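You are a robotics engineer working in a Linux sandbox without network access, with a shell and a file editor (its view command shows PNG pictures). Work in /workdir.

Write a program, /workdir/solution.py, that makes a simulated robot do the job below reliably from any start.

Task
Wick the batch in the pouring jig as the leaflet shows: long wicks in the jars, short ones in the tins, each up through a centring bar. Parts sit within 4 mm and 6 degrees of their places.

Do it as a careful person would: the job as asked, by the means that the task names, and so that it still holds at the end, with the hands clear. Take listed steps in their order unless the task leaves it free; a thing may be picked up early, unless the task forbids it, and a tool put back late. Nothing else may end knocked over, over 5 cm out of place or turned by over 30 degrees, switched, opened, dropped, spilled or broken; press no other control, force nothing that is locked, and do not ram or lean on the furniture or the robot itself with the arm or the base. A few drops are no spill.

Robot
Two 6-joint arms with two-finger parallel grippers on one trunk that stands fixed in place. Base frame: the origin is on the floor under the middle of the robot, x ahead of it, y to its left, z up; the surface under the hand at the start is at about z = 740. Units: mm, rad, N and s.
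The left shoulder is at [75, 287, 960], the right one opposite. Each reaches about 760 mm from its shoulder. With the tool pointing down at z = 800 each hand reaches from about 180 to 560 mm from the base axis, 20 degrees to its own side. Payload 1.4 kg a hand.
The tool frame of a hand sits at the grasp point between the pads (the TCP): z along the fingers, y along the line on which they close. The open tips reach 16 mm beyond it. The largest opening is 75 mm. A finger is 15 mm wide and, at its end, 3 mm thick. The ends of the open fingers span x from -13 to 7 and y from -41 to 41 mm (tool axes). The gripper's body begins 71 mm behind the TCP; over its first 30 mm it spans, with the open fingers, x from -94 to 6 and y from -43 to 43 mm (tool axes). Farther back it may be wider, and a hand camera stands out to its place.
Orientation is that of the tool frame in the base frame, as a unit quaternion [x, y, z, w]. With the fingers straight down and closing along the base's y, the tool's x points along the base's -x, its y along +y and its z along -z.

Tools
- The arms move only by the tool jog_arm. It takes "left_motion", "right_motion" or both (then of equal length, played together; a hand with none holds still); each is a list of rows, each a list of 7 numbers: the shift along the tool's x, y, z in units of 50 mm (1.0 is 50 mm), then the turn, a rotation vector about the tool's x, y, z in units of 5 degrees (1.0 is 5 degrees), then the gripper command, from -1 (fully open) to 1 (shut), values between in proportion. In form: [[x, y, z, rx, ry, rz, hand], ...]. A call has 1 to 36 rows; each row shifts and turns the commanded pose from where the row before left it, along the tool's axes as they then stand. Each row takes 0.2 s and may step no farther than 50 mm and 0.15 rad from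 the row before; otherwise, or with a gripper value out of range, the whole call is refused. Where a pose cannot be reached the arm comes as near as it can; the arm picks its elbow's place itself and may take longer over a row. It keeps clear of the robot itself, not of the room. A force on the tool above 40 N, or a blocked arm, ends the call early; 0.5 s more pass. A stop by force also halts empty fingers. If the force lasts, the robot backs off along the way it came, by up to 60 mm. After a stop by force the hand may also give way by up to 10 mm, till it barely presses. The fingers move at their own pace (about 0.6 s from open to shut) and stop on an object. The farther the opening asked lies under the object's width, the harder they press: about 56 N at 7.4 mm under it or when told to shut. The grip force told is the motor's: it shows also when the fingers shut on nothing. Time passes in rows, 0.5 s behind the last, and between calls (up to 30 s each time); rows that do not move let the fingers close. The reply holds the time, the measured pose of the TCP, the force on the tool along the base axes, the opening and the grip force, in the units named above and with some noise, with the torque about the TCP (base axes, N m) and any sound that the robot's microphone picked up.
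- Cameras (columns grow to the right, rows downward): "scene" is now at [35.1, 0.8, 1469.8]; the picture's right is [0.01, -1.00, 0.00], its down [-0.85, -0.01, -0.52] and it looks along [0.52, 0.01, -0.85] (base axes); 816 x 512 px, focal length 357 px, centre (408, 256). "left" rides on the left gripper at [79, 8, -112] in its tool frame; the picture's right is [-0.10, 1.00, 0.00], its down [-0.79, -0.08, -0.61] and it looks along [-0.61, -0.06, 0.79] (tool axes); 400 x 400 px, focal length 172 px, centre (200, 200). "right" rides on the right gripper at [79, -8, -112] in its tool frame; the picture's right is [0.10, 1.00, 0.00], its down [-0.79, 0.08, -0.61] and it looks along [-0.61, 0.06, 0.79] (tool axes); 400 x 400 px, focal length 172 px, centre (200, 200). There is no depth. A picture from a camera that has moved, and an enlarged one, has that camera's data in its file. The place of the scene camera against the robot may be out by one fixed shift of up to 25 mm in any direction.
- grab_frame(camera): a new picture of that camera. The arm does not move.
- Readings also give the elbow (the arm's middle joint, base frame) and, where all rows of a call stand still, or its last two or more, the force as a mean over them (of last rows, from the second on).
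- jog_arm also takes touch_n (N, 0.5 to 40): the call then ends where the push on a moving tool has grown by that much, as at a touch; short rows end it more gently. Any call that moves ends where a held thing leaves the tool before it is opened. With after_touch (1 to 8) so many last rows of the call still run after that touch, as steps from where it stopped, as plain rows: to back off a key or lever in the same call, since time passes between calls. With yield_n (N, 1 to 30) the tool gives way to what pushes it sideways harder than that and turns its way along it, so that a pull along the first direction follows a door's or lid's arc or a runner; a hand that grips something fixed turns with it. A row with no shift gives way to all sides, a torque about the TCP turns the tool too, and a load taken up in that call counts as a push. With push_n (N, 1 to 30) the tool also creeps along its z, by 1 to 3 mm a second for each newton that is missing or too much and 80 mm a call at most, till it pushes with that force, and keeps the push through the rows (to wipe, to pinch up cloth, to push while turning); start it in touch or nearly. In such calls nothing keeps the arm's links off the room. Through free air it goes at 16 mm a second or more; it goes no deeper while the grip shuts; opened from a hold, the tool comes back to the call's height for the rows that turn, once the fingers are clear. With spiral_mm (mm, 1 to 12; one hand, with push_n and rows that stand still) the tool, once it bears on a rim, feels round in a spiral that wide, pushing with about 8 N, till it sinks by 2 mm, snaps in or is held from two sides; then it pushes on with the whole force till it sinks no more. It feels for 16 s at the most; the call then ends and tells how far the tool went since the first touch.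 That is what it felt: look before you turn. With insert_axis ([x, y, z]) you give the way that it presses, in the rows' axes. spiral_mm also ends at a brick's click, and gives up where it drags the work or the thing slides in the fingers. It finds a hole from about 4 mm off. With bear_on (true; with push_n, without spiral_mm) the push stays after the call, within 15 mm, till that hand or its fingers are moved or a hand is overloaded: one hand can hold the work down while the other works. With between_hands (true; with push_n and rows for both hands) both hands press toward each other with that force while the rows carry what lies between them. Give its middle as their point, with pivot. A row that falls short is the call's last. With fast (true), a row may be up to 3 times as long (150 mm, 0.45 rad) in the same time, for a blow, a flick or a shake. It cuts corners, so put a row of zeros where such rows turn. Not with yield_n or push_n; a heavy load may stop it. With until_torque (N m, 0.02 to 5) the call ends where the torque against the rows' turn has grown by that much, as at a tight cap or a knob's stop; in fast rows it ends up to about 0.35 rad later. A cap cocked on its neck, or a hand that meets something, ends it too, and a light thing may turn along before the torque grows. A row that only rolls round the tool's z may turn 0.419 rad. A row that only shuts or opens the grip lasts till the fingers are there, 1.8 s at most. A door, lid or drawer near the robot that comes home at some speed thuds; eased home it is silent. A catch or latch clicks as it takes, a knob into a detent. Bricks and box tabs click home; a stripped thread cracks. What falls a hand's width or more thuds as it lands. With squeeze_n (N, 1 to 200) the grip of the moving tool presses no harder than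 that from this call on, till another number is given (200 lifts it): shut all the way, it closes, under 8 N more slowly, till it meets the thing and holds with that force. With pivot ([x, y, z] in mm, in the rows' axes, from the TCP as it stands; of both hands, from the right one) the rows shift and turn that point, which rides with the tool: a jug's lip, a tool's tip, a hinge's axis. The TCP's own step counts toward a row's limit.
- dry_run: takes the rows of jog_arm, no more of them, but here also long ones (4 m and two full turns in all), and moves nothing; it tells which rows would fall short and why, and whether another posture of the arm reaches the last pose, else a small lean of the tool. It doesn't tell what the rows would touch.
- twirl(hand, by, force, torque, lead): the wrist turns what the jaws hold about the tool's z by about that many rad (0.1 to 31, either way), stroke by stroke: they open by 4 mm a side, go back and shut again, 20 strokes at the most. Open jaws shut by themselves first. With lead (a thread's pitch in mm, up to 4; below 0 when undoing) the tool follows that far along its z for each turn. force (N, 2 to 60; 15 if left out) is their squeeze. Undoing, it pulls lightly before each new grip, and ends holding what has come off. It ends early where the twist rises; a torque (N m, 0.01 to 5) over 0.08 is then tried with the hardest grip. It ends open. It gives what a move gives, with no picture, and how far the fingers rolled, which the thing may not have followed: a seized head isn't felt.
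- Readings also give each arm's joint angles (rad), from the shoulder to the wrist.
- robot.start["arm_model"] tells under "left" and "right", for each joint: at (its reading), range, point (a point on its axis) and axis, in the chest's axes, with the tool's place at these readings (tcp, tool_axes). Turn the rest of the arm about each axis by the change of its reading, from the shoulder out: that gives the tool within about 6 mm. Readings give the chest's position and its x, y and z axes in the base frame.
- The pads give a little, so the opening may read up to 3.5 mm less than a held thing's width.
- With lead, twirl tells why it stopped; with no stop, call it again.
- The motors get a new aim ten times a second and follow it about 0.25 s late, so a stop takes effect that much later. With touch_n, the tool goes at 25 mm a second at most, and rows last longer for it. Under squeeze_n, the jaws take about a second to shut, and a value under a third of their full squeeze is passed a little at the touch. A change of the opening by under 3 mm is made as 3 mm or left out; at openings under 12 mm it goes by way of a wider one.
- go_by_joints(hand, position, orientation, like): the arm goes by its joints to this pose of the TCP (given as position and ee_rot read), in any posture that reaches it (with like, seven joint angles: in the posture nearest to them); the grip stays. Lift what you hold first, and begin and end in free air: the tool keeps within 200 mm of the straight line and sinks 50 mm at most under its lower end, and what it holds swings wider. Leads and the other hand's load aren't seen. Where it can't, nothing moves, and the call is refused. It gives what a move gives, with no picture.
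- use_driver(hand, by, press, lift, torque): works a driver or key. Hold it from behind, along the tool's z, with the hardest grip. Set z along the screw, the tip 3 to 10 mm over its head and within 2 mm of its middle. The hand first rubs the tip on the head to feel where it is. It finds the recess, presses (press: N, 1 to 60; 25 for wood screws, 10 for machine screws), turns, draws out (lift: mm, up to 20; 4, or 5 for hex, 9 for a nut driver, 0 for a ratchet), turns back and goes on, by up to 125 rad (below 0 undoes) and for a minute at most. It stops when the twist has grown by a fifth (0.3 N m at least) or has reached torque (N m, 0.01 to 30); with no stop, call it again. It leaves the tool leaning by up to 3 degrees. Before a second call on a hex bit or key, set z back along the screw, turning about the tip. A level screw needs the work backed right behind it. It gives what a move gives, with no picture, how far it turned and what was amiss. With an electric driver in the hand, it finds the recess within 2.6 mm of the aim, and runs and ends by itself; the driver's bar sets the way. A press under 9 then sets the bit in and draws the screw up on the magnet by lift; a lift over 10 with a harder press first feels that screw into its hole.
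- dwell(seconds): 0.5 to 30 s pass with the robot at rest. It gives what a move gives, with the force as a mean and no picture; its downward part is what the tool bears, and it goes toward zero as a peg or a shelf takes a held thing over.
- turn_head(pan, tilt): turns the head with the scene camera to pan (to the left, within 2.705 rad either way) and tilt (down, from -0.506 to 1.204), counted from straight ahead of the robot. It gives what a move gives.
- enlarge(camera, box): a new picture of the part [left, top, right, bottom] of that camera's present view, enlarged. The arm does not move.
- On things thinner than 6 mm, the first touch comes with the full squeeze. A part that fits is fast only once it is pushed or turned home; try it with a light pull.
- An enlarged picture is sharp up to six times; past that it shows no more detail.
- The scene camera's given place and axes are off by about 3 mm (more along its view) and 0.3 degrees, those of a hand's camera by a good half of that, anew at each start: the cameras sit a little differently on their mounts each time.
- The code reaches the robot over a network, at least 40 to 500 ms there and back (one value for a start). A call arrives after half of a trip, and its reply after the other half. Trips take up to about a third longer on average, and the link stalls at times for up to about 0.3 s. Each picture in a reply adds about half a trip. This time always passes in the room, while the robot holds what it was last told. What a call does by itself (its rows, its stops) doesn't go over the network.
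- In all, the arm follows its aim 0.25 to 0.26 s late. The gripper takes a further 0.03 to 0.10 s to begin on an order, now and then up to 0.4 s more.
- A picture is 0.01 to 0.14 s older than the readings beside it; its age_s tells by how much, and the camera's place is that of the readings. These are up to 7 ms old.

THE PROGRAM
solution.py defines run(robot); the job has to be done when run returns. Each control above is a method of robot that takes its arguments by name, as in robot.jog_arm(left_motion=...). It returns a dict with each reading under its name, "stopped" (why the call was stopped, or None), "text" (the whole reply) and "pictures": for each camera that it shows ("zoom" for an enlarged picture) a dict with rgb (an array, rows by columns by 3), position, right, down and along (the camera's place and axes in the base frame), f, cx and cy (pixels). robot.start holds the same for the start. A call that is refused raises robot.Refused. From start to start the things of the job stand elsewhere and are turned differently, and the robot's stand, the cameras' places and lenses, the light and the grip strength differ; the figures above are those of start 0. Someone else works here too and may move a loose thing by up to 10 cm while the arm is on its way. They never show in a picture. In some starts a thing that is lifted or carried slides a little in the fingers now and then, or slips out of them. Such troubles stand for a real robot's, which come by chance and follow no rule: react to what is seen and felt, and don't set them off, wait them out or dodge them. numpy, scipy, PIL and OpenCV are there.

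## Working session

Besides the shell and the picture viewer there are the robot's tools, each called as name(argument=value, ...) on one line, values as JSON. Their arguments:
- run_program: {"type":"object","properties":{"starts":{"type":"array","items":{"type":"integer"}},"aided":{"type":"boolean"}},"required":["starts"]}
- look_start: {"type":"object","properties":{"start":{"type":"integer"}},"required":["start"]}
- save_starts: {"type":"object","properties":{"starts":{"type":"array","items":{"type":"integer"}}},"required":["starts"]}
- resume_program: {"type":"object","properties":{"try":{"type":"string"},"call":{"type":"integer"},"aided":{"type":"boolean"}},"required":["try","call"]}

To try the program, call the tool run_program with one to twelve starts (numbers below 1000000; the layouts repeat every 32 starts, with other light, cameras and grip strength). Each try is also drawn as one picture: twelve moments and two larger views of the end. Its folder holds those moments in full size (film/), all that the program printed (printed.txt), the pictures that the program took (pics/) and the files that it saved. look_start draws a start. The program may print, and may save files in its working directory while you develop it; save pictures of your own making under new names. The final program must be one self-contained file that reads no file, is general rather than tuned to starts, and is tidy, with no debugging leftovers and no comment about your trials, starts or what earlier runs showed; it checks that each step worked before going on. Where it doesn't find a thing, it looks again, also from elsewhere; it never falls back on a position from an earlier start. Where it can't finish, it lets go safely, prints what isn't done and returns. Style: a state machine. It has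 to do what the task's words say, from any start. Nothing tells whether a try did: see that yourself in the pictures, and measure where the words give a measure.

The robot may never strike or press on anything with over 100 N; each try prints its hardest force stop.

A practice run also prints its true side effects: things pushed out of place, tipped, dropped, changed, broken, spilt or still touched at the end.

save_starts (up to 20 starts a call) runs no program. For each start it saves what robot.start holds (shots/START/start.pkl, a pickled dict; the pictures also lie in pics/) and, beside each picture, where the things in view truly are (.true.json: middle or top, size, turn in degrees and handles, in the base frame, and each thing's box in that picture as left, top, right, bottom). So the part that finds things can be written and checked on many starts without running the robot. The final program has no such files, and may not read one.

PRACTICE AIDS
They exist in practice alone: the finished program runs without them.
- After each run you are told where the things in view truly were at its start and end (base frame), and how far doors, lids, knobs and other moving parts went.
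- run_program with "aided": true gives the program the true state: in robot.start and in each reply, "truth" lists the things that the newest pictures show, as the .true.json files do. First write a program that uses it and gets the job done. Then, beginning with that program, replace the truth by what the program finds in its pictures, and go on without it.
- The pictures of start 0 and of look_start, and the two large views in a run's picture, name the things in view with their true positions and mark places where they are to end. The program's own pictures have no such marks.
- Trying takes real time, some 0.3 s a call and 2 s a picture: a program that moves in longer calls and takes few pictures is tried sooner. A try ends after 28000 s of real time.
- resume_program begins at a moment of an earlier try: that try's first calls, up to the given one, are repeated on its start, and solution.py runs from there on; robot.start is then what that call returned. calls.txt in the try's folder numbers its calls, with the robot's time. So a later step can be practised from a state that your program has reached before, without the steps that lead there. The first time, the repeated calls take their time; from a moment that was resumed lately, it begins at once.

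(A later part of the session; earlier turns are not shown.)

```bash
cd /workdir; cat src/20_vision.py
```

```text
# --------------------------------------------------------------------------------------
# Pictures, and edge models fitted to them
# --------------------------------------------------------------------------------------

STEP, YELLOW, RIDGE = range(3)
BAR_HUE = np.array([-0.35, 0.9, -0.42])
FAINT = 0.06


class View:
    """A picture and enlarged parts of it, pasted into one."""

    def __init__(self, pictures):
        pictures = sorted(pictures, key=lambda picture: picture['f'])
        sharpest = pictures[-1]
        axes = np.stack([sharpest[name] for name in ('right', 'down', 'along')], 1)
        self.pose = frame(sharpest['position'], Rotation.from_matrix(axes).as_matrix())
        self.f = sharpest['f']
        boxes = np.array([np.r_[-p['cx'], -p['cy'], np.array(p['rgb'].shape[1::-1]) - (p['cx'], p['cy'])]
                          * self.f / p['f'] for p in pictures])
        self.centre = -boxes[:, :2].min(0)
        size = tuple((boxes[:, 2:].max(0) + self.centre).astype(int))
        rgb = np.zeros((size[1], size[0], 3), np.uint8)
        self.grain = np.zeros(size[::-1], np.float32)
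        for picture, box in zip(pictures, boxes + np.tile(self.centre, 2)):
            scale = self.f / picture['f']
            warp = np.c_[scale * np.eye(2), box[:2] + scale / 2 - 0.5]
            cv2.warpAffine(np.ascontiguousarray(picture['rgb'], np.uint8), warp, size, rgb,
                           cv2.INTER_CUBIC, cv2.BORDER_TRANSPARENT)
            left, top, right, bottom = np.round(box + scale * np.array([3, 3, -3, -3])).astype(int)
            self.grain[top:bottom, left:right] = scale
        self.tone = cv2.GaussianBlur(np.log(rgb.astype(np.float32) + 12), (0, 0), 0.7)
        self.screens = []

    @property
    def eye(self):
        return self.pose[:3, 3]

    def depth(self, points):
        return (points - self.eye) @ self.pose[:3, 2]

    def project(self, points):
        local = (points - self.eye) @ self.pose[:3, :3]
        return self.centre + self.f * local[..., :2] / np.maximum(local[..., 2:], 1.0)

    def sample(self, pixels, image=None):
        image = self.tone if image is None else image
        flat = pixels.reshape(-1, 2)
        padded = np.zeros((len(flat) // 1024 + 1, 1024, 2), np.float32)
        padded.reshape(-1, 2)[:len(flat)] = np.clip(flat - 0.5, -9, 9999)
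        found = cv2.remap(image, padded, None, cv2.INTER_LINEAR, borderMode=cv2.BORDER_REPLICATE)
        return found.reshape(-1, *image.shape[2:])[:len(flat)].reshape(*pixels.shape[:-1], *image.shape[2:])

    def sharp(self, points):
        """Which points lie in the most enlarged part of the picture."""
        return (self.depth(points) > 30) & (np.abs(self.sample(self.project(points), self.grain) - 1) < 0.1)

    def screen(self, pose, planes):
        """Note a convex piece of the robot that stands in the view."""
        self.screens.append((inverse(self.pose) @ pose, planes))

    def shows(self, points, others=()):
        """Which points lie in the picture with neither the robot nor these things before them."""
        seen = (self.depth(points) > 30) & (self.sample(self.project(points), self.grain) > 0.9)
        for pose, planes in self.screens:
            back = inverse(self.pose @ pose)
            seen[seen] = ~blocked(carry(back, self.eye), carry(back, points[seen]), planes)
        for thing in others:
            seen[seen] = ~thing.hides(self.eye, points[seen])
        return seen


def line(start, end, count, outward, style=STEP):
    """Edge marks, one a row: point, direction, outward side, style."""
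    start, end = np.array(start, float), np.array(end, float)
    points = start + (np.arange(count)[:, None] + 0.5) / count * (end - start)
    return np.c_[points, np.tile(np.r_[unit(end - start), outward, style], (count, 1))]


def ring(centre, radius, count, eye=None, facing=(-2, 2)):
    """Edge marks on a level circle, where its outward side faces the eye by so much."""
    out = compass(count)
    points = np.array(centre, float) + radius * out
    marks = np.c_[points, np.cross(UP, out), out, np.full(count, STEP)]
    if eye is None:
        return marks
    toward = (out * unit((eye - points) * [1, 1, 0])).sum(1)
    return marks[(toward > facing[0]) & (toward < facing[1])]


def box_edges(low, high, eye, spacing, style, inset, creases=False):
    """Edge marks on a box's outline, and with creases also between the faces in view."""
    corners, marks = np.array([low, high], float), []
    for along in range(3):
        i, j = (axis for axis in range(3) if axis != along)
        for a, b in itertools.product((0, 1), repeat=2):
            lit = [(eye[axis] - corners[side, axis]) * (2 * side - 1) > 0 for axis, side in ((i, a), (j, b))]
            if sum(lit) == 1 or (creases and all(lit)):
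                ends, outward = corners.copy(), np.zeros(3)
                ends[:, i], ends[:, j] = corners[a, i], corners[b, j]
                ends[:, along] += inset, -inset
                outward[i], outward[j] = 2 * a - 1, 2 * b - 1
                count = int((ends[1, along] - ends[0, along]) / spacing)
                if count > 0:
                    marks.append(line(*ends, count, unit(outward), style))
    return np.vstack(marks)


def jig_edges(eye):
    (x, y), top = HALF[JIG], HEIGHT[JIG]
    marks = [box_edges((0.1 - x, 0.1 - y, 0.8), (x - 0.1, y - 0.1, top), eye, 6, STEP, 9, creases=True)]
    for offset in PITCH * np.arange(-2, 3):
        marks += [ring((0, offset, top + 1.5), POCKET_MOUTH, 36, eye, (0.5, 2)),
                  ring((0, offset, top - 1.5), POCKET_RADIUS, 36, eye, (-2, -0.5)),
                  ring((0, offset, SEAT + 0.5), POCKET_RADIUS, 36, eye, (-2, -0.5))]
    return np.vstack(marks)


def vessel_edges(kind, eye):
    top, radius = HEIGHT[kind], VESSEL_RADIUS - 0.2
    marks = [ring((top - 0.5) * UP, radius, 60)]
    if kind == JAR:
        marks.append(ring(top * UP, radius - 2.7, 40))
    away = np.hypot(*eye[:2])
    if away > radius + 5:
        marks.append(ring(1.2 * UP, radius + 0.2, 48, eye, (0.1, 2)))
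        for side in (-1, 1):
            out = turn('z', side * np.arccos(radius / away)) @ (eye * [1, 1, 0]) / away
            marks.append(line(radius * out + 3 * UP, radius * out + (top - 3) * UP, int(top / 4), out))
    return np.vstack(marks)


def wick_edges(kind, eye, pinched):
    """A pinched wick gives along the line of the fingers, so the sides of its foot tell nothing."""
    top, toward = HEIGHT[kind], unit(eye * [1, 1, 0])
    across = np.cross(UP, toward)
    tip = line(top * UP - 0.3 * across, top * UP + 0.3 * across, 3, UP)
    foot = [ring(1.3 * UP, DISC_RADIUS, 96, eye, facing) for facing in ((-0.97, -0.8), (0.85, 2))] if pinched else \
        [ring(1.3 * UP, DISC_RADIUS, 32, eye, (-0.95, 2))]
    return np.vstack([*foot, tip, line(14 * UP, (top - 3) * UP, int(top / 2.5), across, RIDGE)])


def bar_edges(eye):
    (x, y), top = HALF[BAR], HEIGHT[BAR]
    body = box_edges((0.3 - x, -y, LUG + 0.2), (x - 0.3, y, top - 0.3), eye, 2.0, YELLOW, 2.5)
    unclear = (body[:, 2] < top - 1) & (np.abs(body[:, 0]) > 23)
    lugs = ring(0.3 * UP, 33.0, 100, eye, (0.5, 2))
    lugs[:, 9] = YELLOW
    return np.vstack([body[~unclear], lugs[np.abs(lugs[:, 1]) < 8], ring((top - 0.5) * UP, 2.2, 10)])


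def finger_edges():
    """The outline of the open fingers, in the tool frame."""
    outer = np.array([[8, 39.8, 5.8], [8, 43.2, -13.2], [8, 44.2, -17.2], [8, 50.7, -32.2]])
    inner = np.array([[-5, 37.5, 13.8], [-10, 37.5, 8.3], [-11, 37.5, 6.8], [-20, 37.5, -4.2]])
    return np.vstack([line(*(path[k:k + 2] * [1, side, 1]), 10, (0, out * side, 0))
                      for side in (-1, 1) for path, out in ((outer, 1), (inner, -1)) for k in (0, 2)])


def edges(view, thing, others=()):
    """The thing's edge marks that the view should show, in the base frame."""
    eye, kind = carry(inverse(thing.pose), view.eye), thing.kind
    marks = (jig_edges(eye) if kind == JIG else bar_edges(eye) if kind == BAR else
             vessel_edges(kind, eye) if kind in VESSELS else
             wick_edges(kind, eye, thing.pinched) if kind in WICKS else finger_edges())
    marks[:, :9] = (marks[:, :9].reshape(-1, 3) @ thing.pose[:3, :3].T).reshape(-1, 9)
    marks[:, :3] += thing.position
    return marks[view.shows(marks[:, :3], [other for other in others if other is not thing])]


class Probe:
    """Edge marks as they lie in a view, with the means to feel for the edges there."""

    def __init__(self, view, marks):
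        self.view, self.points, self.style = view, marks[:, :3], marks[:, 9]
        self.pixels = view.project(self.points)
        self.along = unit(view.project(self.points + 0.1 * marks[:, 3:6]) - self.pixels)
        self.across = self.along[:, ::-1] * [-1, 1]
        outward = view.project(self.points + 0.1 * marks[:, 6:9]) - self.pixels
        self.across *= np.where((self.across * outward).sum(1) < 0, -1, 1)[:, None]
        self.scale = view.f / view.depth(self.points)
        self.grain = np.maximum(view.sample(self.pixels, view.grain), 0.3 * self.scale)

    def strength(self, pixels, blur=0.0):
        """How much each of these pixels (..., marks, 2) looks like its mark's edge."""
        ridge = self.style == RIDGE
        gap = np.maximum(self.grain, blur * self.scale) + ridge * 1.2 * STEM_RADIUS * self.scale
        inner, outer = (self.view.sample(pixels + side * gap[:, None] * self.across) for side in (-1, 1))
        found = np.linalg.norm(inner - outer, axis=-1)
        yellow = self.style == YELLOW
        found[..., yellow] = np.maximum((inner - outer)[..., yellow, :] @ BAR_HUE, 0)
        if ridge.any():
            spread = (0.6 * STEM_RADIUS * self.scale[:, None] * self.across)[ridge]
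            middle = sum(self.view.sample(pixels[..., ridge, :] + side * spread) for side in (-1, 0, 1)) / 3
            both = ((middle - inner[..., ridge, :]) * (middle - outer[..., ridge, :])).sum(-1)
            found[..., ridge] = np.sqrt(np.maximum(both, 0))
        return found

    def seek(self, reach):
        """How far (mm) across each mark the likeliest edge within reach lies, and its strength."""
        reach = np.maximum(reach * self.scale, 2.0 * self.grain)
        share = np.linspace(-1, 1, 25)
        pixels = self.pixels + (share[:, None] * reach)[..., None] * self.across
        found = sum(self.strength(pixels + side * self.grain[:, None] * self.along) for side in (-1, 0, 1)) / 3
        peak = (found[1:-1] >= found[:-2]) & (found[1:-1] > found[2:])
        best = (found[1:-1] * peak * np.exp(-share[1:-1, None] ** 2)).argmax(0)
        column = np.arange(len(best))
        before, at, after = (found[best + k, column] for k in range(3))
        fine = np.clip(0.5 * (before - after) / np.minimum(before - 2 * at + after, -1e-6), -0.5, 0.5)
        return (share[best + 1] + fine / 12) * reach / self.scale, at * peak[best, column]

    def sway(self, about):
        """How far (mm) each mark moves across itself for a small step of its body about a point."""
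        axes = self.view.pose[:3, :3]
        slant = (self.across * (self.pixels - self.view.centre)).sum(1) / self.view.f
        push = self.across @ axes[:, :2].T - slant[:, None] * axes[:, 2]
        return np.c_[push, np.cross(self.points - about, push)]

    def score(self, steps, about, blur):
        """How well the marks lie on edges after each of these steps of their body."""
        spins = Rotation.from_rotvec(steps[:, 3:]).as_matrix()
        scores = []
        for part in np.array_split(np.arange(len(steps)), len(steps) // 500 + 1):
            points = (self.points - about) @ spins[part].transpose(0, 2, 1) + about + steps[part, None, :3]
            found = self.strength(self.view.project(points), blur)
            scores.append((found / (found + 0.25)).mean(1))
        return np.concatenate(scores)


def match(view, thing, others=()):
    """The share of the thing's edges that are where they should be, and how many are in view."""
    marks = edges(view, thing, others)
    if len(marks) < 8:
        return 0.0, len(marks)
    probe = Probe(view, marks)
    offset, strength = probe.seek(2.0)
    near = np.abs(offset) < 0.5 + 0.5 * probe.grain / probe.scale
    return float(np.mean(near & (strength > FAINT))), len(marks)


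def fit(view, beliefs, others=(), doubt=None, about=None, taken=(0,) * 6, hunches=None, reaches=(3, 2, 1.5, 1.2)):
    """Move things, and with a doubt the camera too, till their edges lie on those in the view.

    beliefs maps each thing to the covariance of a step of it; doubt is that of the camera's
    step about a point, of which some may be taken already. hunches has steps of things to
    begin from. Gives the camera's whole step and what doubt is left of it.
    """
    things = list(beliefs)
    about = view.eye.copy() if about is None else about
    pivot, starts = frame(about), [thing.pose for thing in things]
    mount = inverse(nudge(pivot, taken)) @ view.pose
    prior = np.zeros((len(things) * 6 + 6,) * 2)
    for k, covariance in enumerate([np.zeros((6, 6)) if doubt is None else doubt, *beliefs.values()]):
        prior[6 * k:6 * k + 6, 6 * k:6 * k + 6] = np.linalg.inv(covariance + 1e-10 * np.eye(6))
    steps, normal = np.hstack([taken, *((hunches or {}).get(thing, np.zeros(6)) for thing in things)]), prior
    for k, thing in enumerate(things, 1):
        thing.pose = nudge(thing.pose, steps[6 * k:6 * k + 6])
    for reach in reaches:
        slopes, gaps, noises = [np.zeros((0, len(prior)))], [[]], [[]]
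        for k, thing in enumerate(things, 1):
            marks = edges(view, thing, others)
            if len(marks) < 8:
                continue
            probe = Probe(view, marks)
            offset, strength = probe.seek(reach)
            slope = np.zeros((len(marks), len(prior)))
            slope[:, :6], slope[:, 6 * k:6 * k + 6] = -probe.sway(about), probe.sway(thing.position)
            found = strength > FAINT
            slopes.append(slope[found])
            gaps.append((offset + slope @ steps)[found])
            noises.append((0.25 + 0.3 * probe.grain / probe.scale)[found])
        slope, gap, noise = np.vstack(slopes), np.concatenate(gaps), np.concatenate(noises)
        for slack in (reach, reach / 2, reach / 4):
            weight = 0.15 / noise ** 2 / (1 + ((gap - slope @ steps) / np.maximum(noise, slack)) ** 2)
            normal = prior + slope.T @ (weight[:, None] * slope)
            steps = np.linalg.solve(normal, slope.T @ (weight * gap))
        view.pose = nudge(pivot, steps[:6]) @ mount
        for k, thing in enumerate(things, 1):
            thing.pose = nudge(starts[k - 1], steps[6 * k:6 * k + 6])
    return steps[:6], np.linalg.inv(normal)[:6, :6]


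def spread(*sizes):
    """The covariance of a step with these standard deviations, in mm and in degrees."""
    return np.diag(np.r_[sizes[:3], np.radians(sizes[3:])] ** 2)


def on_table(kind, size):
    """The covariance of a thing that stands upright somewhere near its believed place."""
    return spread(size, size, 0, 0, 0, 2 * size if kind in HALF else 0)


def catch(view, thing, others, steps, blur=1.5):
    """Move the thing by the one of these steps that lays its edges best."""
    marks = edges(view, thing, others)
    if len(marks) >= 8:
        scores = Probe(view, marks).score(steps, thing.position, blur)
        thing.pose = nudge(thing.pose, steps[scores.argmax()])


def hunt(view, marks, about, covariance, count):
    """The step of the marks' body, from among those the covariance allows, that lays them best."""
    best = np.zeros(6)
    if len(marks) < 8:
        return best
    probe, random = Probe(view, marks), np.random.default_rng(0)
    sway = probe.sway(about)
    for _ in range(8):
        width = np.sqrt(np.mean(((sway @ covariance) * sway).sum(1)))
        steps = best + random.multivariate_normal(np.zeros(6), covariance, count, check_valid='ignore')
        steps[0] = best
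        leaders = steps[np.argsort(-probe.score(steps, about, np.clip(width / 3, 0.5, 5)))[:count // 50]]
        best, covariance = leaders[0], 0.15 * covariance + 0.15 * np.cov(leaders.T)
        if width < 2:
            break
    return best


def refit(view, thing, others, *covariances):
    """Fit a thing within the first of these covariances that no other clearly beats. Gives its index."""
    start, matches, poses = thing.pose, [], []
    for covariance in covariances:
        thing.pose = start
        hunch = hunt(view, edges(view, thing, others), thing.position, covariance, 600)
        fit(view, {thing: covariance}, others, hunches={thing: hunch}, reaches=(2, 1.5, 1.2, 1.2))
        matches.append(match(view, thing, others))
        poses.append(thing.pose)
    best, count = max(matches)
    chosen = next(k for k, (share, _) in enumerate(matches) if best < 0.6 or share >= best - max(0.15, 9 / count))
    thing.pose, thing.fits = poses[chosen], (matches[0][0], matches[-1][0])
    return chosen


def level_steps(kind, reach):
    shifts = np.arange(-reach, reach + 0.1, 1.5)
    return grid(shifts, shifts, [0], [0], [0], np.radians([-8, -4, 0, 4, 8]) if kind == BAR else [0])
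```

```bash
cd /workdir; cat src/30_find.py
```

```text
# --------------------------------------------------------------------------------------
# Finding things anywhere on the table
# --------------------------------------------------------------------------------------

AREA_LOW, AREA_HIGH = np.array([120.0, -680.0]), np.array([900.0, 680.0])
CLOTH_TONE = np.array([4.56, 4.81, 5.02])


def warmth(tone):
    return tone[..., 0] - tone[..., 2]


def colour_cast(view):
    """How far the camera's colours are off, judged by the blue cloth on the table."""
    points = grid(np.arange(250, 650, 5), np.arange(-450, 450, 5), [TABLE])
    tone = view.sample(view.project(points[view.shows(points)]))
    by_warmth = tone[np.argsort(warmth(tone))]
    return np.median(by_warmth[len(tone) // 20:len(tone) // 3], 0) - CLOTH_TONE


def is_yellow(tone):
    return (tone @ [0.5, 0.5, -1.0] > 0.44) & (tone[..., 0] - tone[..., 1] < 0.29)


def is_amber(tone):
    return (warmth(tone) > 0.25) & (tone[..., 0] - tone[..., 1] < 0.6)


def is_table(tone):
    return warmth(tone) < -0.25


def plan_view(view, height, mm, yaw=0.0):
    """The view as from straight above, true to scale at this height over the table."""
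    axes = view.pose[:3, :3]
    plane = turn('z', yaw) @ np.c_[[0, mm, 0], [mm, 0, 0], np.r_[AREA_LOW, TABLE + height]] - np.outer(view.eye, UP)
    lens = np.array([[view.f, 0, view.centre[0] - 0.5], [0, view.f, view.centre[1] - 0.5], [0, 0, 1]])
    size = tuple(((AREA_HIGH - AREA_LOW) / mm).astype(int)[::-1])
    return cv2.warpPerspective(view.tone, lens @ axes.T @ plane, size, flags=cv2.INTER_LINEAR | cv2.WARP_INVERSE_MAP)


def kernel_grid(reach, mm):
    steps = np.arange(-int(reach / mm), int(reach / mm) + 1) * mm
    return np.meshgrid(steps, steps, indexing='ij')


def peaks(response, least, apart):
    """The separate peaks, as (row, column), the highest first."""
    top = cv2.dilate(response, np.ones((apart, apart), np.uint8))
    cells = np.argwhere((response == top) & (response > least))
    return cells[np.argsort(-response[tuple(cells.T)])]


def oblongs(mask, half, yaws, mm, least):
    """Places and turns at which an oblong of this size fills the mask."""
    x, y = kernel_grid(np.hypot(*half) + 10, mm)
    responses = []
    for yaw in yaws:
        c, s = np.cos(yaw), np.sin(yaw)
        outside = np.maximum(np.abs(c * x + s * y) - half[0], np.abs(c * y - s * x) - half[1])
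        inner, border = outside < 0, (outside > 3) & (outside < 9)
        kernel = inner / inner.sum() - 0.5 * border / border.sum()
        responses.append(cv2.filter2D(mask.astype(np.float32), -1, kernel))
    which = np.argmax(responses, 0)
    return [(AREA_LOW + cell * mm, yaws[which[tuple(cell)]])
            for cell in peaks(np.max(responses, 0), least, int(24 / mm))]


def circles(view, height, radius, most):
    """Places of level circles at this height over the table."""
    flat = cv2.GaussianBlur(plan_view(view, height, 1.0), (0, 0), 0.8)
    gx, gy = cv2.Sobel(flat, -1, 0, 1) / 8, cv2.Sobel(flat, -1, 1, 0) / 8
    xx, yy, xy = (gx * gx).sum(2), (gy * gy).sum(2), (gx * gy).sum(2)
    size = np.sqrt(xx + yy) + 1e-6
    weight = 1 / (size * (size + 0.03))
    x, y = kernel_grid(radius + 3, 1.0)
    band = np.exp(-0.5 * (np.hypot(x, y) - radius) ** 2)
    double = 2 * np.arctan2(y, x)
    response = (cv2.filter2D(weight * (xx - yy), -1, band * np.cos(double) / band.sum())
                + cv2.filter2D(weight * 2 * xy, -1, band * np.sin(double) / band.sum()))
    places = AREA_LOW + peaks(response, 0.12, 9)
    return places[view.sharp(np.insert(places, 2, TABLE + height, axis=1))][:most]


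def guess_jig(view):
    """Roughly where the jig is, by its wood and its shape; None if nothing is like it."""
    flat = plan_view(view, HEIGHT[JIG], 3.0)
    wood = (warmth(flat) > 0.2) & ~is_yellow(flat)
    for xy, yaw in oblongs(wood, HALF[JIG], np.radians(np.arange(-90, 90, 2)), 3.0, 0.4):
        return standing(JIG, xy, yaw)
    return None


def find_jig(view):
    """The jig in a head view. Its known size also sets the view's camera right."""
    jig, given = guess_jig(view), view.pose
    if jig is None:
        return None
    rises = np.arange(-30, 31, 3)[:, None] * unit(jig.top - view.eye)
    catch(view, jig, [], np.vstack([level_steps(JIG, 9) + np.r_[rise, 0, 0, 0] for rise in rises]), blur=2.0)
    view.pose = shifted(given, (TABLE - jig.position[2]) * UP)
    jig.pose[2, 3] = TABLE
    fit(view, {jig: on_table(JIG, 20)}, doubt=spread(0, 0, 10, 0.25, 0.25, 0.25), reaches=(5, 3, 2, 1.5, 1.2, 1.2))
    return jig if match(view, jig)[0] > 0.5 else None


def footprint_gap(one, other):
    """Roughly how far apart two things stand (below 0 where they would overlap)."""
    if one.kind in HALF:
        rim = grid(*(np.linspace(-half, half, int(half / 4) + 2) for half in HALF[one.kind]), [0])
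    else:
        rim = compass(16) * (VESSEL_RADIUS if one.kind in VESSELS else DISC_RADIUS)
    local = carry(inverse(other.pose) @ one.pose, rim)[:, :2]
    if other.kind in HALF:
        return (np.abs(local) - HALF[other.kind]).max(1).min()
    return np.hypot(*local.T).min() - (VESSEL_RADIUS if other.kind in VESSELS else DISC_RADIUS)


def stem_share(view, wick, others, low, high, slack=1.0):
    """The share of the stem between these heights that the view shows; None if it is hidden."""
    across = np.cross(UP, unit(view.eye - wick.position))
    marks = line(carry(wick.pose, low * UP), carry(wick.pose, high * UP), 16, across, RIDGE)
    marks = marks[view.shows(marks[:, :3], [other for other in others if other is not wick])]
    if len(marks) < 5:
        return None
    offset, strength = Probe(view, marks).seek(slack + 1.5)
    return float(np.mean((np.abs(offset) < slack) & (strength > FAINT)))


def stem_end(view, wick, others):
    """How far beyond its believed tip the wick's stem is seen to end; None if no end shows."""
    top, across = HEIGHT[wick.kind], np.cross(UP, unit(view.eye - wick.position))
    marks = line(carry(wick.pose, (top - 24) * UP), carry(wick.pose, (top + 24) * UP), 96, across, RIDGE)
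    offset, strength = Probe(view, marks).seek(1.5)
    stem = strength * (np.abs(offset) < 1.0)
    shown = view.shows(marks[:, :3], [other for other in others if other is not wick])
    stem = np.where(shown, stem / (stem + 0.1), np.nan)
    runs = np.lib.stride_tricks.sliding_window_view(stem, 12).mean(1)
    drops = np.nan_to_num(runs[:-12] - runs[12:])
    end = drops.argmax() + 12
    rounding = STEM_RADIUS * (1 / np.linalg.norm(np.cross(unit(wick.top - view.eye), wick.pose[:3, 2])) - 1)
    return end / 2 - 24 - rounding if drops.max() > 0.35 and np.nanmean(stem[end:]) < 0.25 else None


def find_tip(view, wick, others):
    """Fit a wick that stands in a vessel, and lean it till its tip is where the view has it."""
    refit(view, wick, others, spread(1.2, 1.2, 0, 1, 1, 0), spread(1.5, 1.5, 0, 4, 4, 0))
    beyond = stem_end(view, wick, others)
    if beyond is None or abs(beyond) > 8:
        return False
    ray = carry(wick.pose, (HEIGHT[wick.kind] + beyond) * UP) - view.eye
    tip = view.eye + ray * (wick.top[2] - view.eye[2]) / ray[2]
    wick.pose = frame(wick.position, swing(UP, unit(tip - wick.position)))
    return True


def tones(view, thing, others, points):
    """The colours at those of these points of the thing that are in view."""
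    points = carry(thing.pose, points)
    return view.sample(view.project(points[view.shows(points, [o for o in others if o is not thing])]))


def face_tones(view, thing, others):
    """The colours of a bar's top, a vessel's mouth or a wick's foot."""
    if thing.kind == BAR:
        points = grid(np.linspace(-30, 30, 10), [-5, 5], [HEIGHT[BAR]])
    elif thing.kind in VESSELS:
        points = np.vstack([compass(12) * radius for radius in (8, 19)]) + HEIGHT[thing.kind] * UP
    else:
        points = compass(12) * 6.5 + UP
    return tones(view, thing, others, points)


def right_colour(view, thing, others):
    """Whether the thing is amber, yellow or bare metal, as its kind asks."""
    tone = face_tones(view, thing, others)
    right = (is_yellow(tone) if thing.kind == BAR else is_amber(tone) if thing.kind == JAR else
             np.abs(warmth(tone)) < 0.35)
    return len(right) < 4 or right.mean() > 0.6


def gone(view, thing, others):
    """Whether bare table shows where the thing should be."""
    tone = face_tones(view, thing, others)
    return len(tone) >= 8 and is_table(tone).mean() > 0.6


def on_cloth(view, thing, others):
    """Whether the table's own colour shows round the thing's foot."""
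    radius = {BAR: 24, JAR: 36, TIN: 36}.get(thing.kind, 17)
    tone = tones(view, thing, others, compass(24) * radius)
    return len(tone) > 0 and is_table(tone).mean() > (0.5 if thing.kind in WICKS else 0.25)


def sighting(view, thing, others):
    """How sure (0 to 1) the view makes it that the thing is there; None if it is hidden."""
    share, count = match(view, thing, others)
    if count < (40 if thing.kind in VESSELS else 20):
        return None
    if thing.kind in WICKS:
        stem = stem_share(view, thing, others, 14, HEIGHT[thing.kind] - 4)
        share = min(share, 1.0 if stem is None else stem)
    return share * right_colour(view, thing, others)


def sighted(view, thing, others):
    return (sighting(view, thing, others) or 0.0) > (0.7 if thing.kind in WICKS else 0.55)


def find_parts(view, known):
    """The parts that stand on the table in this view, apart from the known things."""
    bars = oblongs(is_yellow(plan_view(view, 13, 1.5)), HALF[BAR], np.radians(np.arange(0, 180, 7.5)), 1.5, 0.25)
    rounds = [[standing(JAR, xy) for xy in circles(view, HEIGHT[JAR], VESSEL_RADIUS - 1, 20)]
              + [standing(TIN, xy) for xy in circles(view, HEIGHT[TIN], VESSEL_RADIUS - 0.5, 20)],
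              [standing(BAR, xy, yaw) for xy, yaw in bars[:16]],
              [standing(SHORT_WICK, xy) for xy in circles(view, 1.0, DISC_RADIUS, 90)]]
    found = []
    for guesses in rounds:
        rated = []
        for thing in guesses:
            others = known + found
            if view.sharp(thing.top[None])[0] and all(footprint_gap(thing, other) > -8 for other in others) \
                    and on_cloth(view, thing, others) and right_colour(view, thing, others):
                catch(view, thing, others, level_steps(thing.kind, 6 if thing.kind == BAR else 3))
                fit(view, {thing: on_table(thing.kind, 4)}, others, reaches=(2, 1.5))
                rated.append((sighting(view, thing, others) or 0.0, thing))
        for _, thing in sorted(rated, key=lambda entry: -entry[0]):
            others = known + found
            if all(footprint_gap(thing, other) > -3 for other in others) and sighted(view, thing, others):
                found.append(thing)
    for wick in [thing for thing in found if thing.kind in WICKS]:
        tall = stem_share(view, wick, known + found, 74, 94)
        if tall is None or 0.35 < tall < 0.65:
            found.remove(wick)
        elif tall > 0.5:
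            wick.kind = LONG_WICK
    return found


def surroundings(view, things, yaw):
    """Points on what else stands about, such as leaflets and other kits, and on the table, turned by yaw."""
    mm = 4.0
    flat = plan_view(view, 0, mm, yaw)
    index = grid(*map(np.arange, flat.shape[:2]))
    cells = np.insert(AREA_LOW + mm * index, 2, TABLE, axis=1) @ turn('z', yaw).T
    covered = np.any([thing.hides(view.eye, cells, hollow=False) for thing in things], 0)
    shown = (view.shows(cells) & ~covered).reshape(flat.shape[:2])
    table = is_table(flat) & shown
    colourful = (cv2.erode(np.uint8(shown), np.ones((5, 5))) > 0) & ~table & (np.ptp(flat, axis=2) > 0.12)
    colourful = cv2.morphologyEx(np.uint8(colourful & (flat.max(2) > 4.2)), cv2.MORPH_OPEN, np.ones((3, 3)))
    pale = np.uint8(shown & (flat.min(2) > np.median(flat[table][:, 2]) + 0.05))
    points, far_edge = [], np.flatnonzero(shown.any(1))[-1] - 3
    for contour in cv2.findContours(pale, cv2.RETR_EXTERNAL, cv2.CHAIN_APPROX_SIMPLE)[0]:
        sheet = cv2.fillConvexPoly(np.zeros_like(pale), cv2.convexHull(contour), 1)
        if cv2.contourArea(contour) * mm ** 2 > 80 ** 2 and sheet[far_edge:].any():
            colourful[sheet > 0] = 0
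            columns = np.flatnonzero(sheet[:far_edge].any(0) & (table.sum(0) > 25))[::2]
            rows = sheet.argmax(0)[columns]
            foot = cells.reshape(flat.shape)[rows, columns][~table[rows + 2, columns]]
            points += [foot + height * turn('z', yaw) @ [0.55, 0, 1] for height in range(0, 200, 12)]
    marked = cells[(colourful.ravel() > 0) & (index % 2 == 0).all(1)]
    rays = (view.eye - marked) / (view.eye[2] - TABLE)
    points += [marked + height * rays for height in (10, 28, 46)]
    cloth = cv2.erode(cv2.morphologyEx(np.uint8(table), cv2.MORPH_CLOSE, np.ones((35, 35))), np.ones((21, 21)))
    return np.vstack(points), cells[(cloth.ravel() > 0) & (index % 4 == 0).all(1)]
```

```bash
cd /workdir; cat src/40_arm.py
```

```text
# --------------------------------------------------------------------------------------
# The arms
# --------------------------------------------------------------------------------------

STRAIGHT_ELBOW = np.arctan2(60, 245)
JOINT_LOW = np.array([-2.583, -1.536, STRAIGHT_ELBOW + 0.12, -1.536, 0.035, -2.059])
JOINT_HIGH = np.array([3.019, 2.059, 3.054, 1.536, 3.107, 2.059])
PARKED = np.array([-1.1, 0.0, 1.6, 1.4, np.pi / 2, 0.0])
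DOWN = np.diag([-1.0, 1.0, -1.0])
WIDEST = 75.0
FRICTION_LAG = np.array([[-3, -13, -15, -10, -6, -7], [7, 13, 8, 10, 7, 9]]) / 1000

# The plate that carries the arms overhangs the table's near edge.
PLATE_FACES = faces(grid([0, 166], [-440, 440], [788, 852]))
PLATE = np.vstack([grid([163], np.arange(-436, 437, 8), [790, 810, 830, 850]),
                   grid(np.arange(0, 160, 8), [-436, 436], [810, 850]),
                   grid(np.arange(0, 160, 16), np.arange(-432, 433, 16), [850])])


def tool_pose(side, joints):
    """Where the joint readings put the tool; side is 1 for the left arm and -1 for the right."""
    axes = turn('z', -side * joints[0])
    point = np.array([60, 300 * side, 960]) + 20 * axes[:, 0]
    for angle, link in ((joints[1], (0, 0, 264)), (joints[2] - np.pi / 2, (245, 0, 60)),
                        (joints[3] - np.pi / 2, (0, 0, -74))):
        axes = axes @ turn('y', angle)
        point = point + axes @ link
    axes = axes @ turn('x', side * (joints[4] - np.pi / 2)) @ turn('z', side * joints[5])
    return frame(point + axes @ (-44, 0, -166.3), axes @ DOWN)


def tool_joints(side, pose):
    """The joint readings for a tool pose; None where it is out of reach."""
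    wrist = carry(pose, (-44, 0, -166.3)) - (60, 300 * side, 960)
    bearing = np.arctan2(wrist[1], wrist[0])
    axes = turn('z', -bearing) @ pose[:3, :3] @ DOWN
    pitch, cant = np.arctan2(axes[0, 2], axes[2, 2]), -np.arcsin(np.clip(axes[1, 2], -1, 1))
    roll = heading(turn('x', -cant) @ turn('y', -pitch) @ axes)
    out, rise = np.hypot(*wrist[:2]) - 20 + 74 * np.sin(pitch), wrist[2] + 74 * np.cos(pitch)
    upper, fore = 264, np.hypot(245, 60)
    cosine = (out ** 2 + rise ** 2 - upper ** 2 - fore ** 2) / (2 * upper * fore)
    if abs(cosine) > 1:
        return None
    bend = np.arccos(cosine)
    shoulder = np.arctan2(out, rise) - np.arctan2(fore * np.sin(bend), upper + fore * np.cos(bend))
    elbow = bend + STRAIGHT_ELBOW
    return np.array([-side * bearing, shoulder, elbow, pitch + np.pi - shoulder - elbow,
                     np.pi / 2 + side * cant, side * roll])


def leeway(joints):
    """How far the posture is from a joint's stop or a stretched elbow."""
    if joints is None:
        return -1.0
    spare_reach = 516 * (1 - np.cos((joints[2] - STRAIGHT_ELBOW) / 2))
    return min((joints - JOINT_LOW).min(), (JOINT_HIGH - joints).min(), (spare_reach - 5) / 130)


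def hand_axes(azimuth, tilt):
    """Fingers that close level and lean from straight down toward the azimuth."""
    return turn('z', azimuth) @ turn('y', -tilt) @ DOWN


@functools.lru_cache(None)
def gripper_corners(opening):
    """Convex pieces of the gripper in the tool frame: two tips, two fingers, body, wrist, beam, camera."""
    def slab(z, back, thickness, side):
        return grid([back, 7.5], side * (opening / 2 + np.array([0, thickness])), [z])

    tip, finger = ((16, -5, 3), (-15, -32, 7)), ((-15, -32, 7), (-53, -96, 26), (-72, -96, 26))
    pieces = [np.vstack([slab(*section, side) for section in piece]) for piece in (tip, finger) for side in (-1, 1)]
    wide = max(50, opening / 2 + 30)
    camera = grid([-15, 15], [-24, 24], [-28, 1]) @ turn('y', np.radians(-37.7)).T + (79, 0, -113)
    beam = np.vstack([grid([-14], [-8, 8], [-133, -117]), grid([87], [-16, 16], [-130, -114])])
    return pieces + [grid([-96, 10], [-wide, wide], [-105, -71]), grid([-92, 0], [-45, 45], [-220, -105]), beam, camera]


@functools.lru_cache(None)
def gripper_faces(opening):
    return [faces(corners) for corners in gripper_corners(opening)]


class Arm:
    """One arm, with what its camera has shown of how far it is from its readings."""

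    # Errors: six of the joints, a step of the tool, a shift of the base, and a passing rest.
    ERROR_SIZES = np.r_[np.radians([1.8] * 6), 2, 2, 2, np.radians([2] * 3), 15, 15, 4,
                        1.3, 1.3, 1.3, np.radians([0.45] * 3)]

    def __init__(self, robot, name):
        self.robot, self.name, self.side = robot, name, 1 if name == 'left' else -1
        self.errors, self.doubt = np.zeros(21), np.diag(self.ERROR_SIZES ** 2)
        self.lag, self.grip = FRICTION_LAG.copy(), -1.0
        self.read(robot.start)
        self.aim, self.adrift, self.looked_from = None, False, self.joints
        self.given_mount = inverse(tool_pose(self.side, self.joints)) @ View([robot.start['pictures'][name]]).pose
        self.mount, self.view, self.cast = self.given_mount, None, None

    def read(self, reply):
        coarse = np.delete(reply[self.name + '_joint angles'], 2)
        fine = tool_joints(self.side, frame(reply[self.name + '_position'], tool_pose(self.side, coarse)[:3, :3]))
        self.joints = coarse if fine is None else fine
        self.opening = reply[self.name + '_opening']

    def pose_at(self, joints, errors=None):
        errors = self.errors if errors is None else errors
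        pose = tool_pose(self.side, joints + errors[:6]) @ nudge(frame(), errors[6:12])
        return nudge(shifted(pose, errors[12:15]), errors[15:])

    def joints_for(self, pose):
        pose = shifted(nudge(pose, -self.errors[15:]), -self.base)
        joints = tool_joints(self.side, pose @ inverse(nudge(frame(), self.errors[6:12])))
        return None if joints is None else joints - self.errors[:6]

    def leeway(self, pose):
        return leeway(self.joints_for(pose))

    @property
    def pose(self):
        return self.pose_at(self.joints)

    @property
    def base(self):
        return self.errors[12:15]

    @property
    def parked(self):
        return np.abs(self.joints - PARKED).max() < 0.1

    def within_reach(self, pose):
        """The pose, drawn toward the shoulder as far as the arm needs."""
        inward = unit((np.array([60, 300 * self.side, 0]) - pose[:3, 3]) * [1, 1, 0])
        for distance in (*range(10), *range(10, 200, 4)):
            joints = self.joints_for(shifted(pose, distance * inward))
            if joints is not None and joints[2] > STRAIGHT_ELBOW + 0.2:
                return shifted(pose, distance * inward)
        return pose

    # Moving

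    def go_by_joints(self, joints):
        pose = tool_pose(self.side, joints)
        self.read(self.robot.go_by_joints(hand=self.name, position=pose[:3, 3].tolist(),
                                          orientation=Rotation.from_matrix(pose[:3, :3]).as_quat().tolist()))
        self.aim, self.adrift = joints.copy(), False

    def jog(self, aims, **options):
        """Lead the joints' aim through these postures. False if the robot stopped on the way."""
        aims = np.clip(aims, JOINT_LOW + 0.002, JOINT_HIGH - 0.002)
        rows, last = [], tool_pose(self.side, self.joints if self.aim is None else self.aim)
        for aim in aims:
            goal = tool_pose(self.side, aim)
            step = step_between(last, goal)
            count = int(max(np.linalg.norm(step[:3]) / 48, np.linalg.norm(step[3:]) / 0.145)) + 1
            for _ in range(count):
                local = step.reshape(2, 3) @ last[:3, :3] / count
                rows.append([*(local[0] / 50).tolist(), *(local[1] / np.radians(5)).tolist(), self.grip])
                last = nudge(last, step / count)
        for first in range(0, len(rows), 36):
            reply = self.robot.jog_arm(**{self.name + '_motion': rows[first:first + 36]}, **options)
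            self.read(reply)
            if reply['stopped']:
                self.aim, self.adrift = self.joints.copy(), True
                return False
        self.aim = aims[-1]
        self.adrift |= np.abs(self.aim - self.joints).max() > 0.06
        return True

    def follow(self, poses, learn=True):
        """Pass through these poses, leading each joint by what its friction holds it back."""
        aim, anchor, aims = self.aim, self.joints, []
        way, run = np.zeros(6, int), np.zeros(6)
        for pose in poses:
            joints = self.joints_for(self.within_reach(pose))
            if joints is None:
                return False
            moving, rising = np.abs(joints - anchor) > 0.002, (joints > anchor).astype(int)
            run = np.where(moving, np.abs(joints - anchor) + run * (rising == way), run)
            way, anchor = np.where(moving, rising, way), np.where(moving, joints, anchor)
            aim = np.where(run > 0, joints + self.lag[way, range(6)], aim)
            aims.append(aim)
        if not self.jog(aims + [aim]):
            return False
        if learn:
            surprise = np.clip(self.aim - self.joints - self.lag[way, range(6)], -0.008, 0.008)
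            self.lag[way, range(6)] += 0.25 * surprise * (run > 0.02)
        return True

    def glide(self, goal, pace=12.0, learn=True):
        """Go straight to the goal, easing in, at about so many mm a row."""
        start = self.pose
        step = step_between(start, goal)
        count = int(1.5 * max(np.linalg.norm(step[:3]), 250 * np.linalg.norm(step[3:])) / pace) + 2
        return self.follow([nudge(start, share * step) for share in eased(count)], learn)

    def miss(self, goal, point):
        return carry(goal, point) - carry(self.pose, point)

    def settle(self, goal, point, across, along=1.5):
        """Bring a point of the tool to where the goal has it, by feedback on the readings.

        The joints wander a little with each move, so less is asked from one attempt to the next.
        False if the point stays clearly farther off.
        """
        reachable = self.within_reach(goal)
        for attempt in range(12):
            if attempt % 4 == 0 and np.linalg.norm(step_between(self.pose, goal)[3:]) > np.radians(1.2):
                self.glide(goal)
            here, miss = carry(self.pose, point), self.miss(reachable, point)
            if np.hypot(*miss[:2]) < max(across, 0.3 + 0.15 * attempt) and abs(miss[2]) < max(along, 0.3 * attempt):
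                break
            slopes = [carry(self.pose_at(self.joints + 1e-4 * axis), point) - here for axis in np.eye(6)[:3]]
            need = np.r_[np.linalg.solve(np.transpose(slopes) / 1e-4, miss), 0, 0, 0]
            need /= max(np.abs(need).max() / 0.05, 1)
            sign = np.where(need > 0, 1, -1)
            lag = sign * self.lag[(sign + 1) // 2, range(6)]
            wound = np.clip(sign * (self.aim - self.joints), lag - 0.002, lag + 0.02)
            aim = np.where(np.abs(need) > 0.0012, self.joints + need + sign * wound, self.aim)
            if not self.jog([(self.aim + aim) / 2, aim, aim]):
                return False
        miss = self.miss(goal, point)
        return np.hypot(*miss[:2]) < across + 2 and abs(miss[2]) < along + 3

    def route(self, goal, height, pace):
        """Poses no lower than this height, from over the hand to over the goal."""
        tops = [raised(pose, height) for pose in (self.pose, goal)]
        start, end = (self.joints_for(self.within_reach(pose)) for pose in tops)
        if start is None or end is None:
            return []
        shares = np.linspace(0, 1, int(np.abs((end - start) * [560, 400, 400, 250, 250, 200]).max() / pace) + 2)
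        poses = [self.pose_at(start + share * (end - start)) for share in shares]
        heights = tops[0][2, 3] + shares * (tops[1][2, 3] - tops[0][2, 3])
        return [shifted(pose, (z - pose[2, 3]) * UP) for pose, z in zip(poses, heights)]

    def travel(self, goal, height, pace):
        """Go up to this height and across, to stop over the goal."""
        if self.adrift and self.glide(raised(self.pose, height), pace, learn=False):
            self.go_by_joints(self.joints)
        start, level = self.pose, self.route(goal, height, pace)
        rise = max(height - start[2, 3], 0)
        climb = [shifted(start, share * rise * UP) for share in eased(int(1.5 * rise / pace) + 1)]
        return bool(level) and self.follow(climb + level)

    def set_opening(self, opening):
        """Give the opening for the moves to come."""
        self.grip = float(np.clip(1 - 2 * opening / WIDEST, -1, 1))

    def work_fingers(self, opening, squeeze=25.0):
        self.set_opening(opening)
        return self.jog([self.aim] * 2, squeeze_n=squeeze)

    # Looking

    def look(self, points):
        """A view from the hand, enlarged round these points."""
        picture = self.robot.grab_frame(camera=self.name)['pictures'][self.name]
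        view = View([picture])
        joints = tool_joints(self.side, view.pose @ inverse(self.given_mount))
        self.joints = self.joints if joints is None else joints
        kept = np.exp(-np.linalg.norm(self.joints - self.looked_from) / 0.7)
        fade = np.r_[np.ones(15), np.full(6, kept)]
        self.errors, self.looked_from = fade * self.errors, self.joints
        self.doubt = np.outer(fade, fade) * self.doubt + np.diag((1 - fade ** 2) * self.ERROR_SIZES ** 2)
        view.pose = self.pose @ self.mount
        pixels, size = view.project(np.asarray(points)), picture['rgb'].shape[0]
        half = np.clip(np.ptp(pixels, axis=0).max() / 2 + 14, size / 7, size / 3)
        middle = np.clip((pixels.min(0) + pixels.max(0)) / 2, half, size - half)
        zoom = self.robot.enlarge(camera=self.name, box=np.r_[middle - half, middle + half].tolist())
        self.view = View([picture, zoom['pictures']['zoom']])
        self.mount_view()
        self.cast = colour_cast(self.view) if self.cast is None else self.cast
        self.view.tone -= self.cast
        return self.view

    def mount_view(self):
        """Put the last view where the camera is believed to be, behind the gripper and the plate."""
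        self.view.pose, self.view.screens = self.pose @ self.mount, []
        self.view.screen(frame(self.base), PLATE_FACES)
        for planes in gripper_faces(round(self.opening))[:5]:
            self.view.screen(self.pose, planes - [0, 0, 0, 1.2])

    def centre_camera(self, view):
        """Find from the open fingers how the camera really sits on the gripper."""
        view.screens = []
        fingers, shifts = Thing(FINGERS, self.pose), np.arange(-5, 5.1, 1)
        catch(view, fingers, [], grid(shifts, shifts, shifts, [0], [0], [0]), blur=1.0)
        fit(view, {fingers: spread(5, 5, 5, 0, 0, 0)}, reaches=(2, 1.5, 1.2))
        if match(view, fingers)[0] > 0.7:
            self.mount = inverse(fingers.pose) @ view.pose
        self.mount_view()

    def locate(self, view, landmarks, unsure=None, screens=()):
        """Learn from a view of the landmarks where the hand is; unsure things move to fit it."""
        start, unsure = self.pose, unsure or {}
        slopes = np.transpose([step_between(start, self.pose_at(self.joints, self.errors + 1e-3 * change))
                               for change in np.diag(self.ERROR_SIZES)]) / (1e-3 * self.ERROR_SIZES)
        doubt = slopes @ self.doubt @ slopes.T + spread(0.2, 0.2, 0.2, 0.08, 0.08, 0.08)
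        fixed = {Thing(thing.kind, thing.pose): on_table(thing.kind, 0 if thing.kind == JIG else 0.8)
                 for thing in landmarks if thing not in unsure and np.linalg.norm(thing.position - view.eye) < 520}
        everything = [*fixed, *unsure, *screens]
        marks = np.vstack([edges(view, thing, everything) for thing in fixed] + [np.zeros((0, 10))])
        if len(marks) > 60:
            count = 2500 if np.trace(doubt[:3, :3]) > 100 else 400
            step = hunt(view, marks[::len(marks) // 300 + 1], start[:3, 3], 2 * doubt, count)
            view.pose = start @ inverse(nudge(start, step)) @ view.pose
        for thing in unsure:
            catch(view, thing, everything, level_steps(thing.kind, 9))
        first = step_between(start, view.pose @ inverse(self.mount))
        step, left = fit(view, {**fixed, **unsure}, everything, doubt, start[:3, 3], first)
        shares = np.array([match(view, thing, everything) for thing in [*fixed, *unsure]] + [(0, 1)])
        if np.average(shares[:, 0], weights=shares[:, 1]) < 0.55:
            view.pose = start @ self.mount
            return False
        gain = self.doubt @ slopes.T @ np.linalg.inv(doubt)
        self.errors = self.errors + gain @ step
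        self.doubt = self.doubt - gain @ (doubt - left) @ gain.T
        self.errors[15:] += step_between(self.pose, view.pose @ inverse(self.mount))
        return True


def eased(count):
    """Shares of a way, from after its start to its end, slow at both."""
    return (1 - np.cos(np.pi * np.arange(1, count + 1) / count)) / 2
```

```bash
cd /workdir; cat src/50_plan.py
```

```text
# --------------------------------------------------------------------------------------
# Choosing grasps
# --------------------------------------------------------------------------------------

TILTS = np.radians([-24, -12, 0, 8, 16, 24, 32, 38, 44, 50, 56, 64, 72])
LEAST_GAP = -1.0


@functools.lru_cache(None)
def skin(kind):
    """Points on the thing's surface."""
    top = HEIGHT[kind]
    if kind in VESSELS:
        return np.vstack([compass(36) * VESSEL_RADIUS + z * UP for z in np.linspace(0, top, int(top / 9))])
    if kind in WICKS:
        stem = [compass(3) * 3 + z * UP for z in np.linspace(0, top + 2, int(top / 6))]
        return np.vstack([compass(12) * DISC_RADIUS, *stem])
    (x, y), spacing = HALF[kind], 3.5
    points = grid(*(np.linspace(-half, half, int(2 * half / spacing)) for half in (x, y)), [top, top / 2, 0])
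    rim = (np.abs(points[:, 0]) == x) | (np.abs(points[:, 1]) == y)
    points = points[rim | (points[:, 2] == top) & (np.arange(len(points)) % 7 == 0)]
    tabs = grid(np.arange(-12, 13, 4), np.r_[-225:-205:4, 209:226:4], [8])
    return np.vstack([points, tabs]) if kind == JIG else points


@functools.lru_cache(None)
def gripper_table(opening):
    """The gripper's planes, evenly many to a piece, with more room asked for away from the tips."""
    pieces = [planes - [0, 0, 0, extra] for planes, extra in zip(gripper_faces(opening), (0, 0, 1, 1, 4, 4, 4, 4))]
    most = max(map(len, pieces))
    return np.float32([np.resize(planes, (most, 4)) for planes in pieces])


class Obstacles:
    """Points that the gripper and its load must keep off, and poses of it that have failed."""

    def __init__(self, things, others, failed=()):
        self.points = np.vstack([others, *(carry(thing.pose, skin(thing.kind)) for thing in things)])
        self.failed = failed

    def near(self, point, distance=215):
        return Obstacles([], self.points[np.hypot(*(self.points - point)[:, :2].T) < distance], self.failed)

    def failures(self, pose):
        steps = (step_between(failed, pose) for failed in self.failed)
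        return sum(np.linalg.norm(step[:3]) < 15 and np.linalg.norm(step[3:]) < 0.35 for step in steps)

    def hide(self, eye, point):
        """Whether something stands in the line of sight to the point."""
        way, rays = unit(point - eye), self.points - eye
        along = np.clip(rays @ way, 0, np.linalg.norm(point - eye) - 25)
        return bool(np.any(np.linalg.norm(rays - along[:, None] * way, axis=1) < 12))

    def gap(self, pose, opening, load=None):
        """About how near the gripper at this pose, with a load's planes, comes to anything."""
        corners = carry(pose, np.vstack(gripper_corners(opening)))
        over_table = corners[32:, 2].min() - TABLE - 5
        low = corners[:, 2].min() - (25 if load is None else 125)
        local = np.float32(carry(inverse(pose), self.points[self.points[:, 2] > low]))
        if not len(local):
            return over_table
        table = gripper_table(opening)
        apart = (table[..., :3] @ local.T + table[..., 3:]).max(1).min()
        if load is not None:
            apart = min(apart, (load[:, :3] @ local.T + load[:, 3:]).max(0).min())
        return min(apart, over_table)


Style = collections.namedtuple('Style', 'tilt by_ends slide')
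Grasp = collections.namedtuple('Grasp', 'cost arm azimuth style opening gap')


def grasp_pose(thing, azimuth, style):
    """The tool's pose for taking a thing: a bar low by its sides or ends, the others near the top."""
    axes = hand_axes(azimuth, style.tilt)
    if thing.kind == BAR:
        rise = 2.5 + 8 * np.cos(style.tilt) + 7.5 * abs(np.sin(style.tilt))
        point = rise * UP - 8 * axes[:, 2] + style.slide * turn('z', azimuth)[:, 0]
    else:
        point = (HEIGHT[thing.kind] - (13 if thing.kind == JAR else 10)) * UP
    return frame(thing.position, swing(UP, thing.pose[:3, 2])) @ frame(point, axes)


def hover_pose(thing, pose):
    """The pose straight above a grasp at which the fingertips are well over the thing."""
    tips = carry(pose, grid([-5, 7.5], [0], [16]))[:, 2].min()
    return shifted(pose, (thing.top[2] + 20 - tips) * UP)


def openings(kind, by_ends):
    """The openings with which the fingers can pass the thing, the preferred one first."""
    return (75,) if by_ends else (74, 65) if kind in VESSELS else (40, 29) if kind == BAR else (30, 18)


def holds(thing, seated):
    """The styles in which the thing may be held, each with what speaks against it and its azimuths."""
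    for tilt in TILTS:
        cost = (tilt / (0.22 if seated and thing.kind in WICKS else 0.3 if tilt < 0 else 0.45)) ** 2
        cost += (max(tilt - 0.6, 0) / 0.1) ** 2 * (seated and thing.kind == BAR)
        if thing.kind != BAR:
            yield Style(tilt, False, 0), cost, np.radians(np.arange(-180, 180, 15))
            continue
        along = heading(thing.pose) + np.array([0, np.pi])
        for slide in (-3, -7):
            yield Style(tilt, True, slide), cost + 3 - slide, along + np.pi / 2
        for slide in (0,) if seated else (0, -22, 22):
            yield Style(tilt, False, slide), cost + abs(slide) / 22, along


def grasps(thing, arms, obstacles, seated=False):
    """The best grasp of the thing for each arm and style."""
    obstacles, best = obstacles.near(thing.position), {}
    for arm, (style, drawback, azimuths) in itertools.product(arms, holds(thing, seated)):
        free, key, choices = [], (arm.name, style), openings(thing.kind, style.by_ends)
        for azimuth in azimuths:
            pose = grasp_pose(thing, azimuth, style)
            room = arm.leeway(pose)
            room = room if room < 0.05 else min(room, arm.leeway(hover_pose(thing, pose)) + 0.015)
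            if room >= 0.05:
                cost = drawback + (max(0.25 - room, 0) / 0.1) ** 2 - 0.1 * room + 8 * obstacles.failures(pose)
                free.append((cost, azimuth, pose))
        for cost, azimuth, pose in sorted(free, key=lambda entry: entry[0]):
            for rank, opening in enumerate(choices[-1:] if seated and thing.kind == BAR else choices):
                if key in best and best[key].cost <= cost + 1.5 * rank:
                    break
                gap = obstacles.gap(pose, opening)
                total = cost + 1.5 * rank + (max(13 - gap, 0) / 3.5) ** 2 + (max(6 - gap, 0) / 1.2) ** 2
                total += 5 * (not seated and obstacles.hide(carry(pose, arm.mount[:3, 3]), thing.top))
                if gap >= LEAST_GAP and (key not in best or total < best[key].cost):
                    best[key] = Grasp(total, arm, azimuth, style, opening, gap)
    return best


def least_cost(found):
    return min((grasp.cost for grasp in found.values()), default=np.inf)


def pair_up(takes, puts):
    """The cheapest way to take and put with one hold, as (cost, take, put)."""
    pairs = [(takes[key].cost + puts[key].cost, takes[key], puts[key]) for key in takes if key in puts]
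    return min(pairs, key=lambda pair: pair[0], default=(np.inf, None, None))


def free_spots(cloth, obstacles, count):
    """Places on the table with room all round, best near the middle of both arms' reach."""
    cloth = cloth[(cloth[:, 0] > 240) & (np.hypot(cloth[:, 0] - 60, np.abs(cloth[:, 1]) - 300) < 560)]
    room = cKDTree(obstacles.points[:, :2]).query(cloth[:, :2])[0]
    merit = np.minimum(room, 70) - 0.12 * np.hypot(cloth[:, 0] - 330, cloth[:, 1])
    spots = []
    for k in np.argsort(-merit):
        if room[k] > 28 and len(spots) < count and all(np.linalg.norm(cloth[k] - spot) > 45 for spot in spots):
            spots.append(cloth[k])
    return spots


def stopovers(kind, cloth, arms, obstacles):
    """Free places for a part to be set down on its way, each with its grasps."""
    found = []
    for spot in free_spots(cloth, obstacles, 16):
        for yaw in np.radians(np.arange(-90, 90, 30)) if kind == BAR else [0.0]:
            place = standing(kind, spot, yaw)
            room = cKDTree(obstacles.near(spot).points[:, :2]).query(carry(place.pose, skin(kind))[:, :2])[0].min()
            if room > 12:
                found.append((place, grasps(place, arms, obstacles)))
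    return found
```

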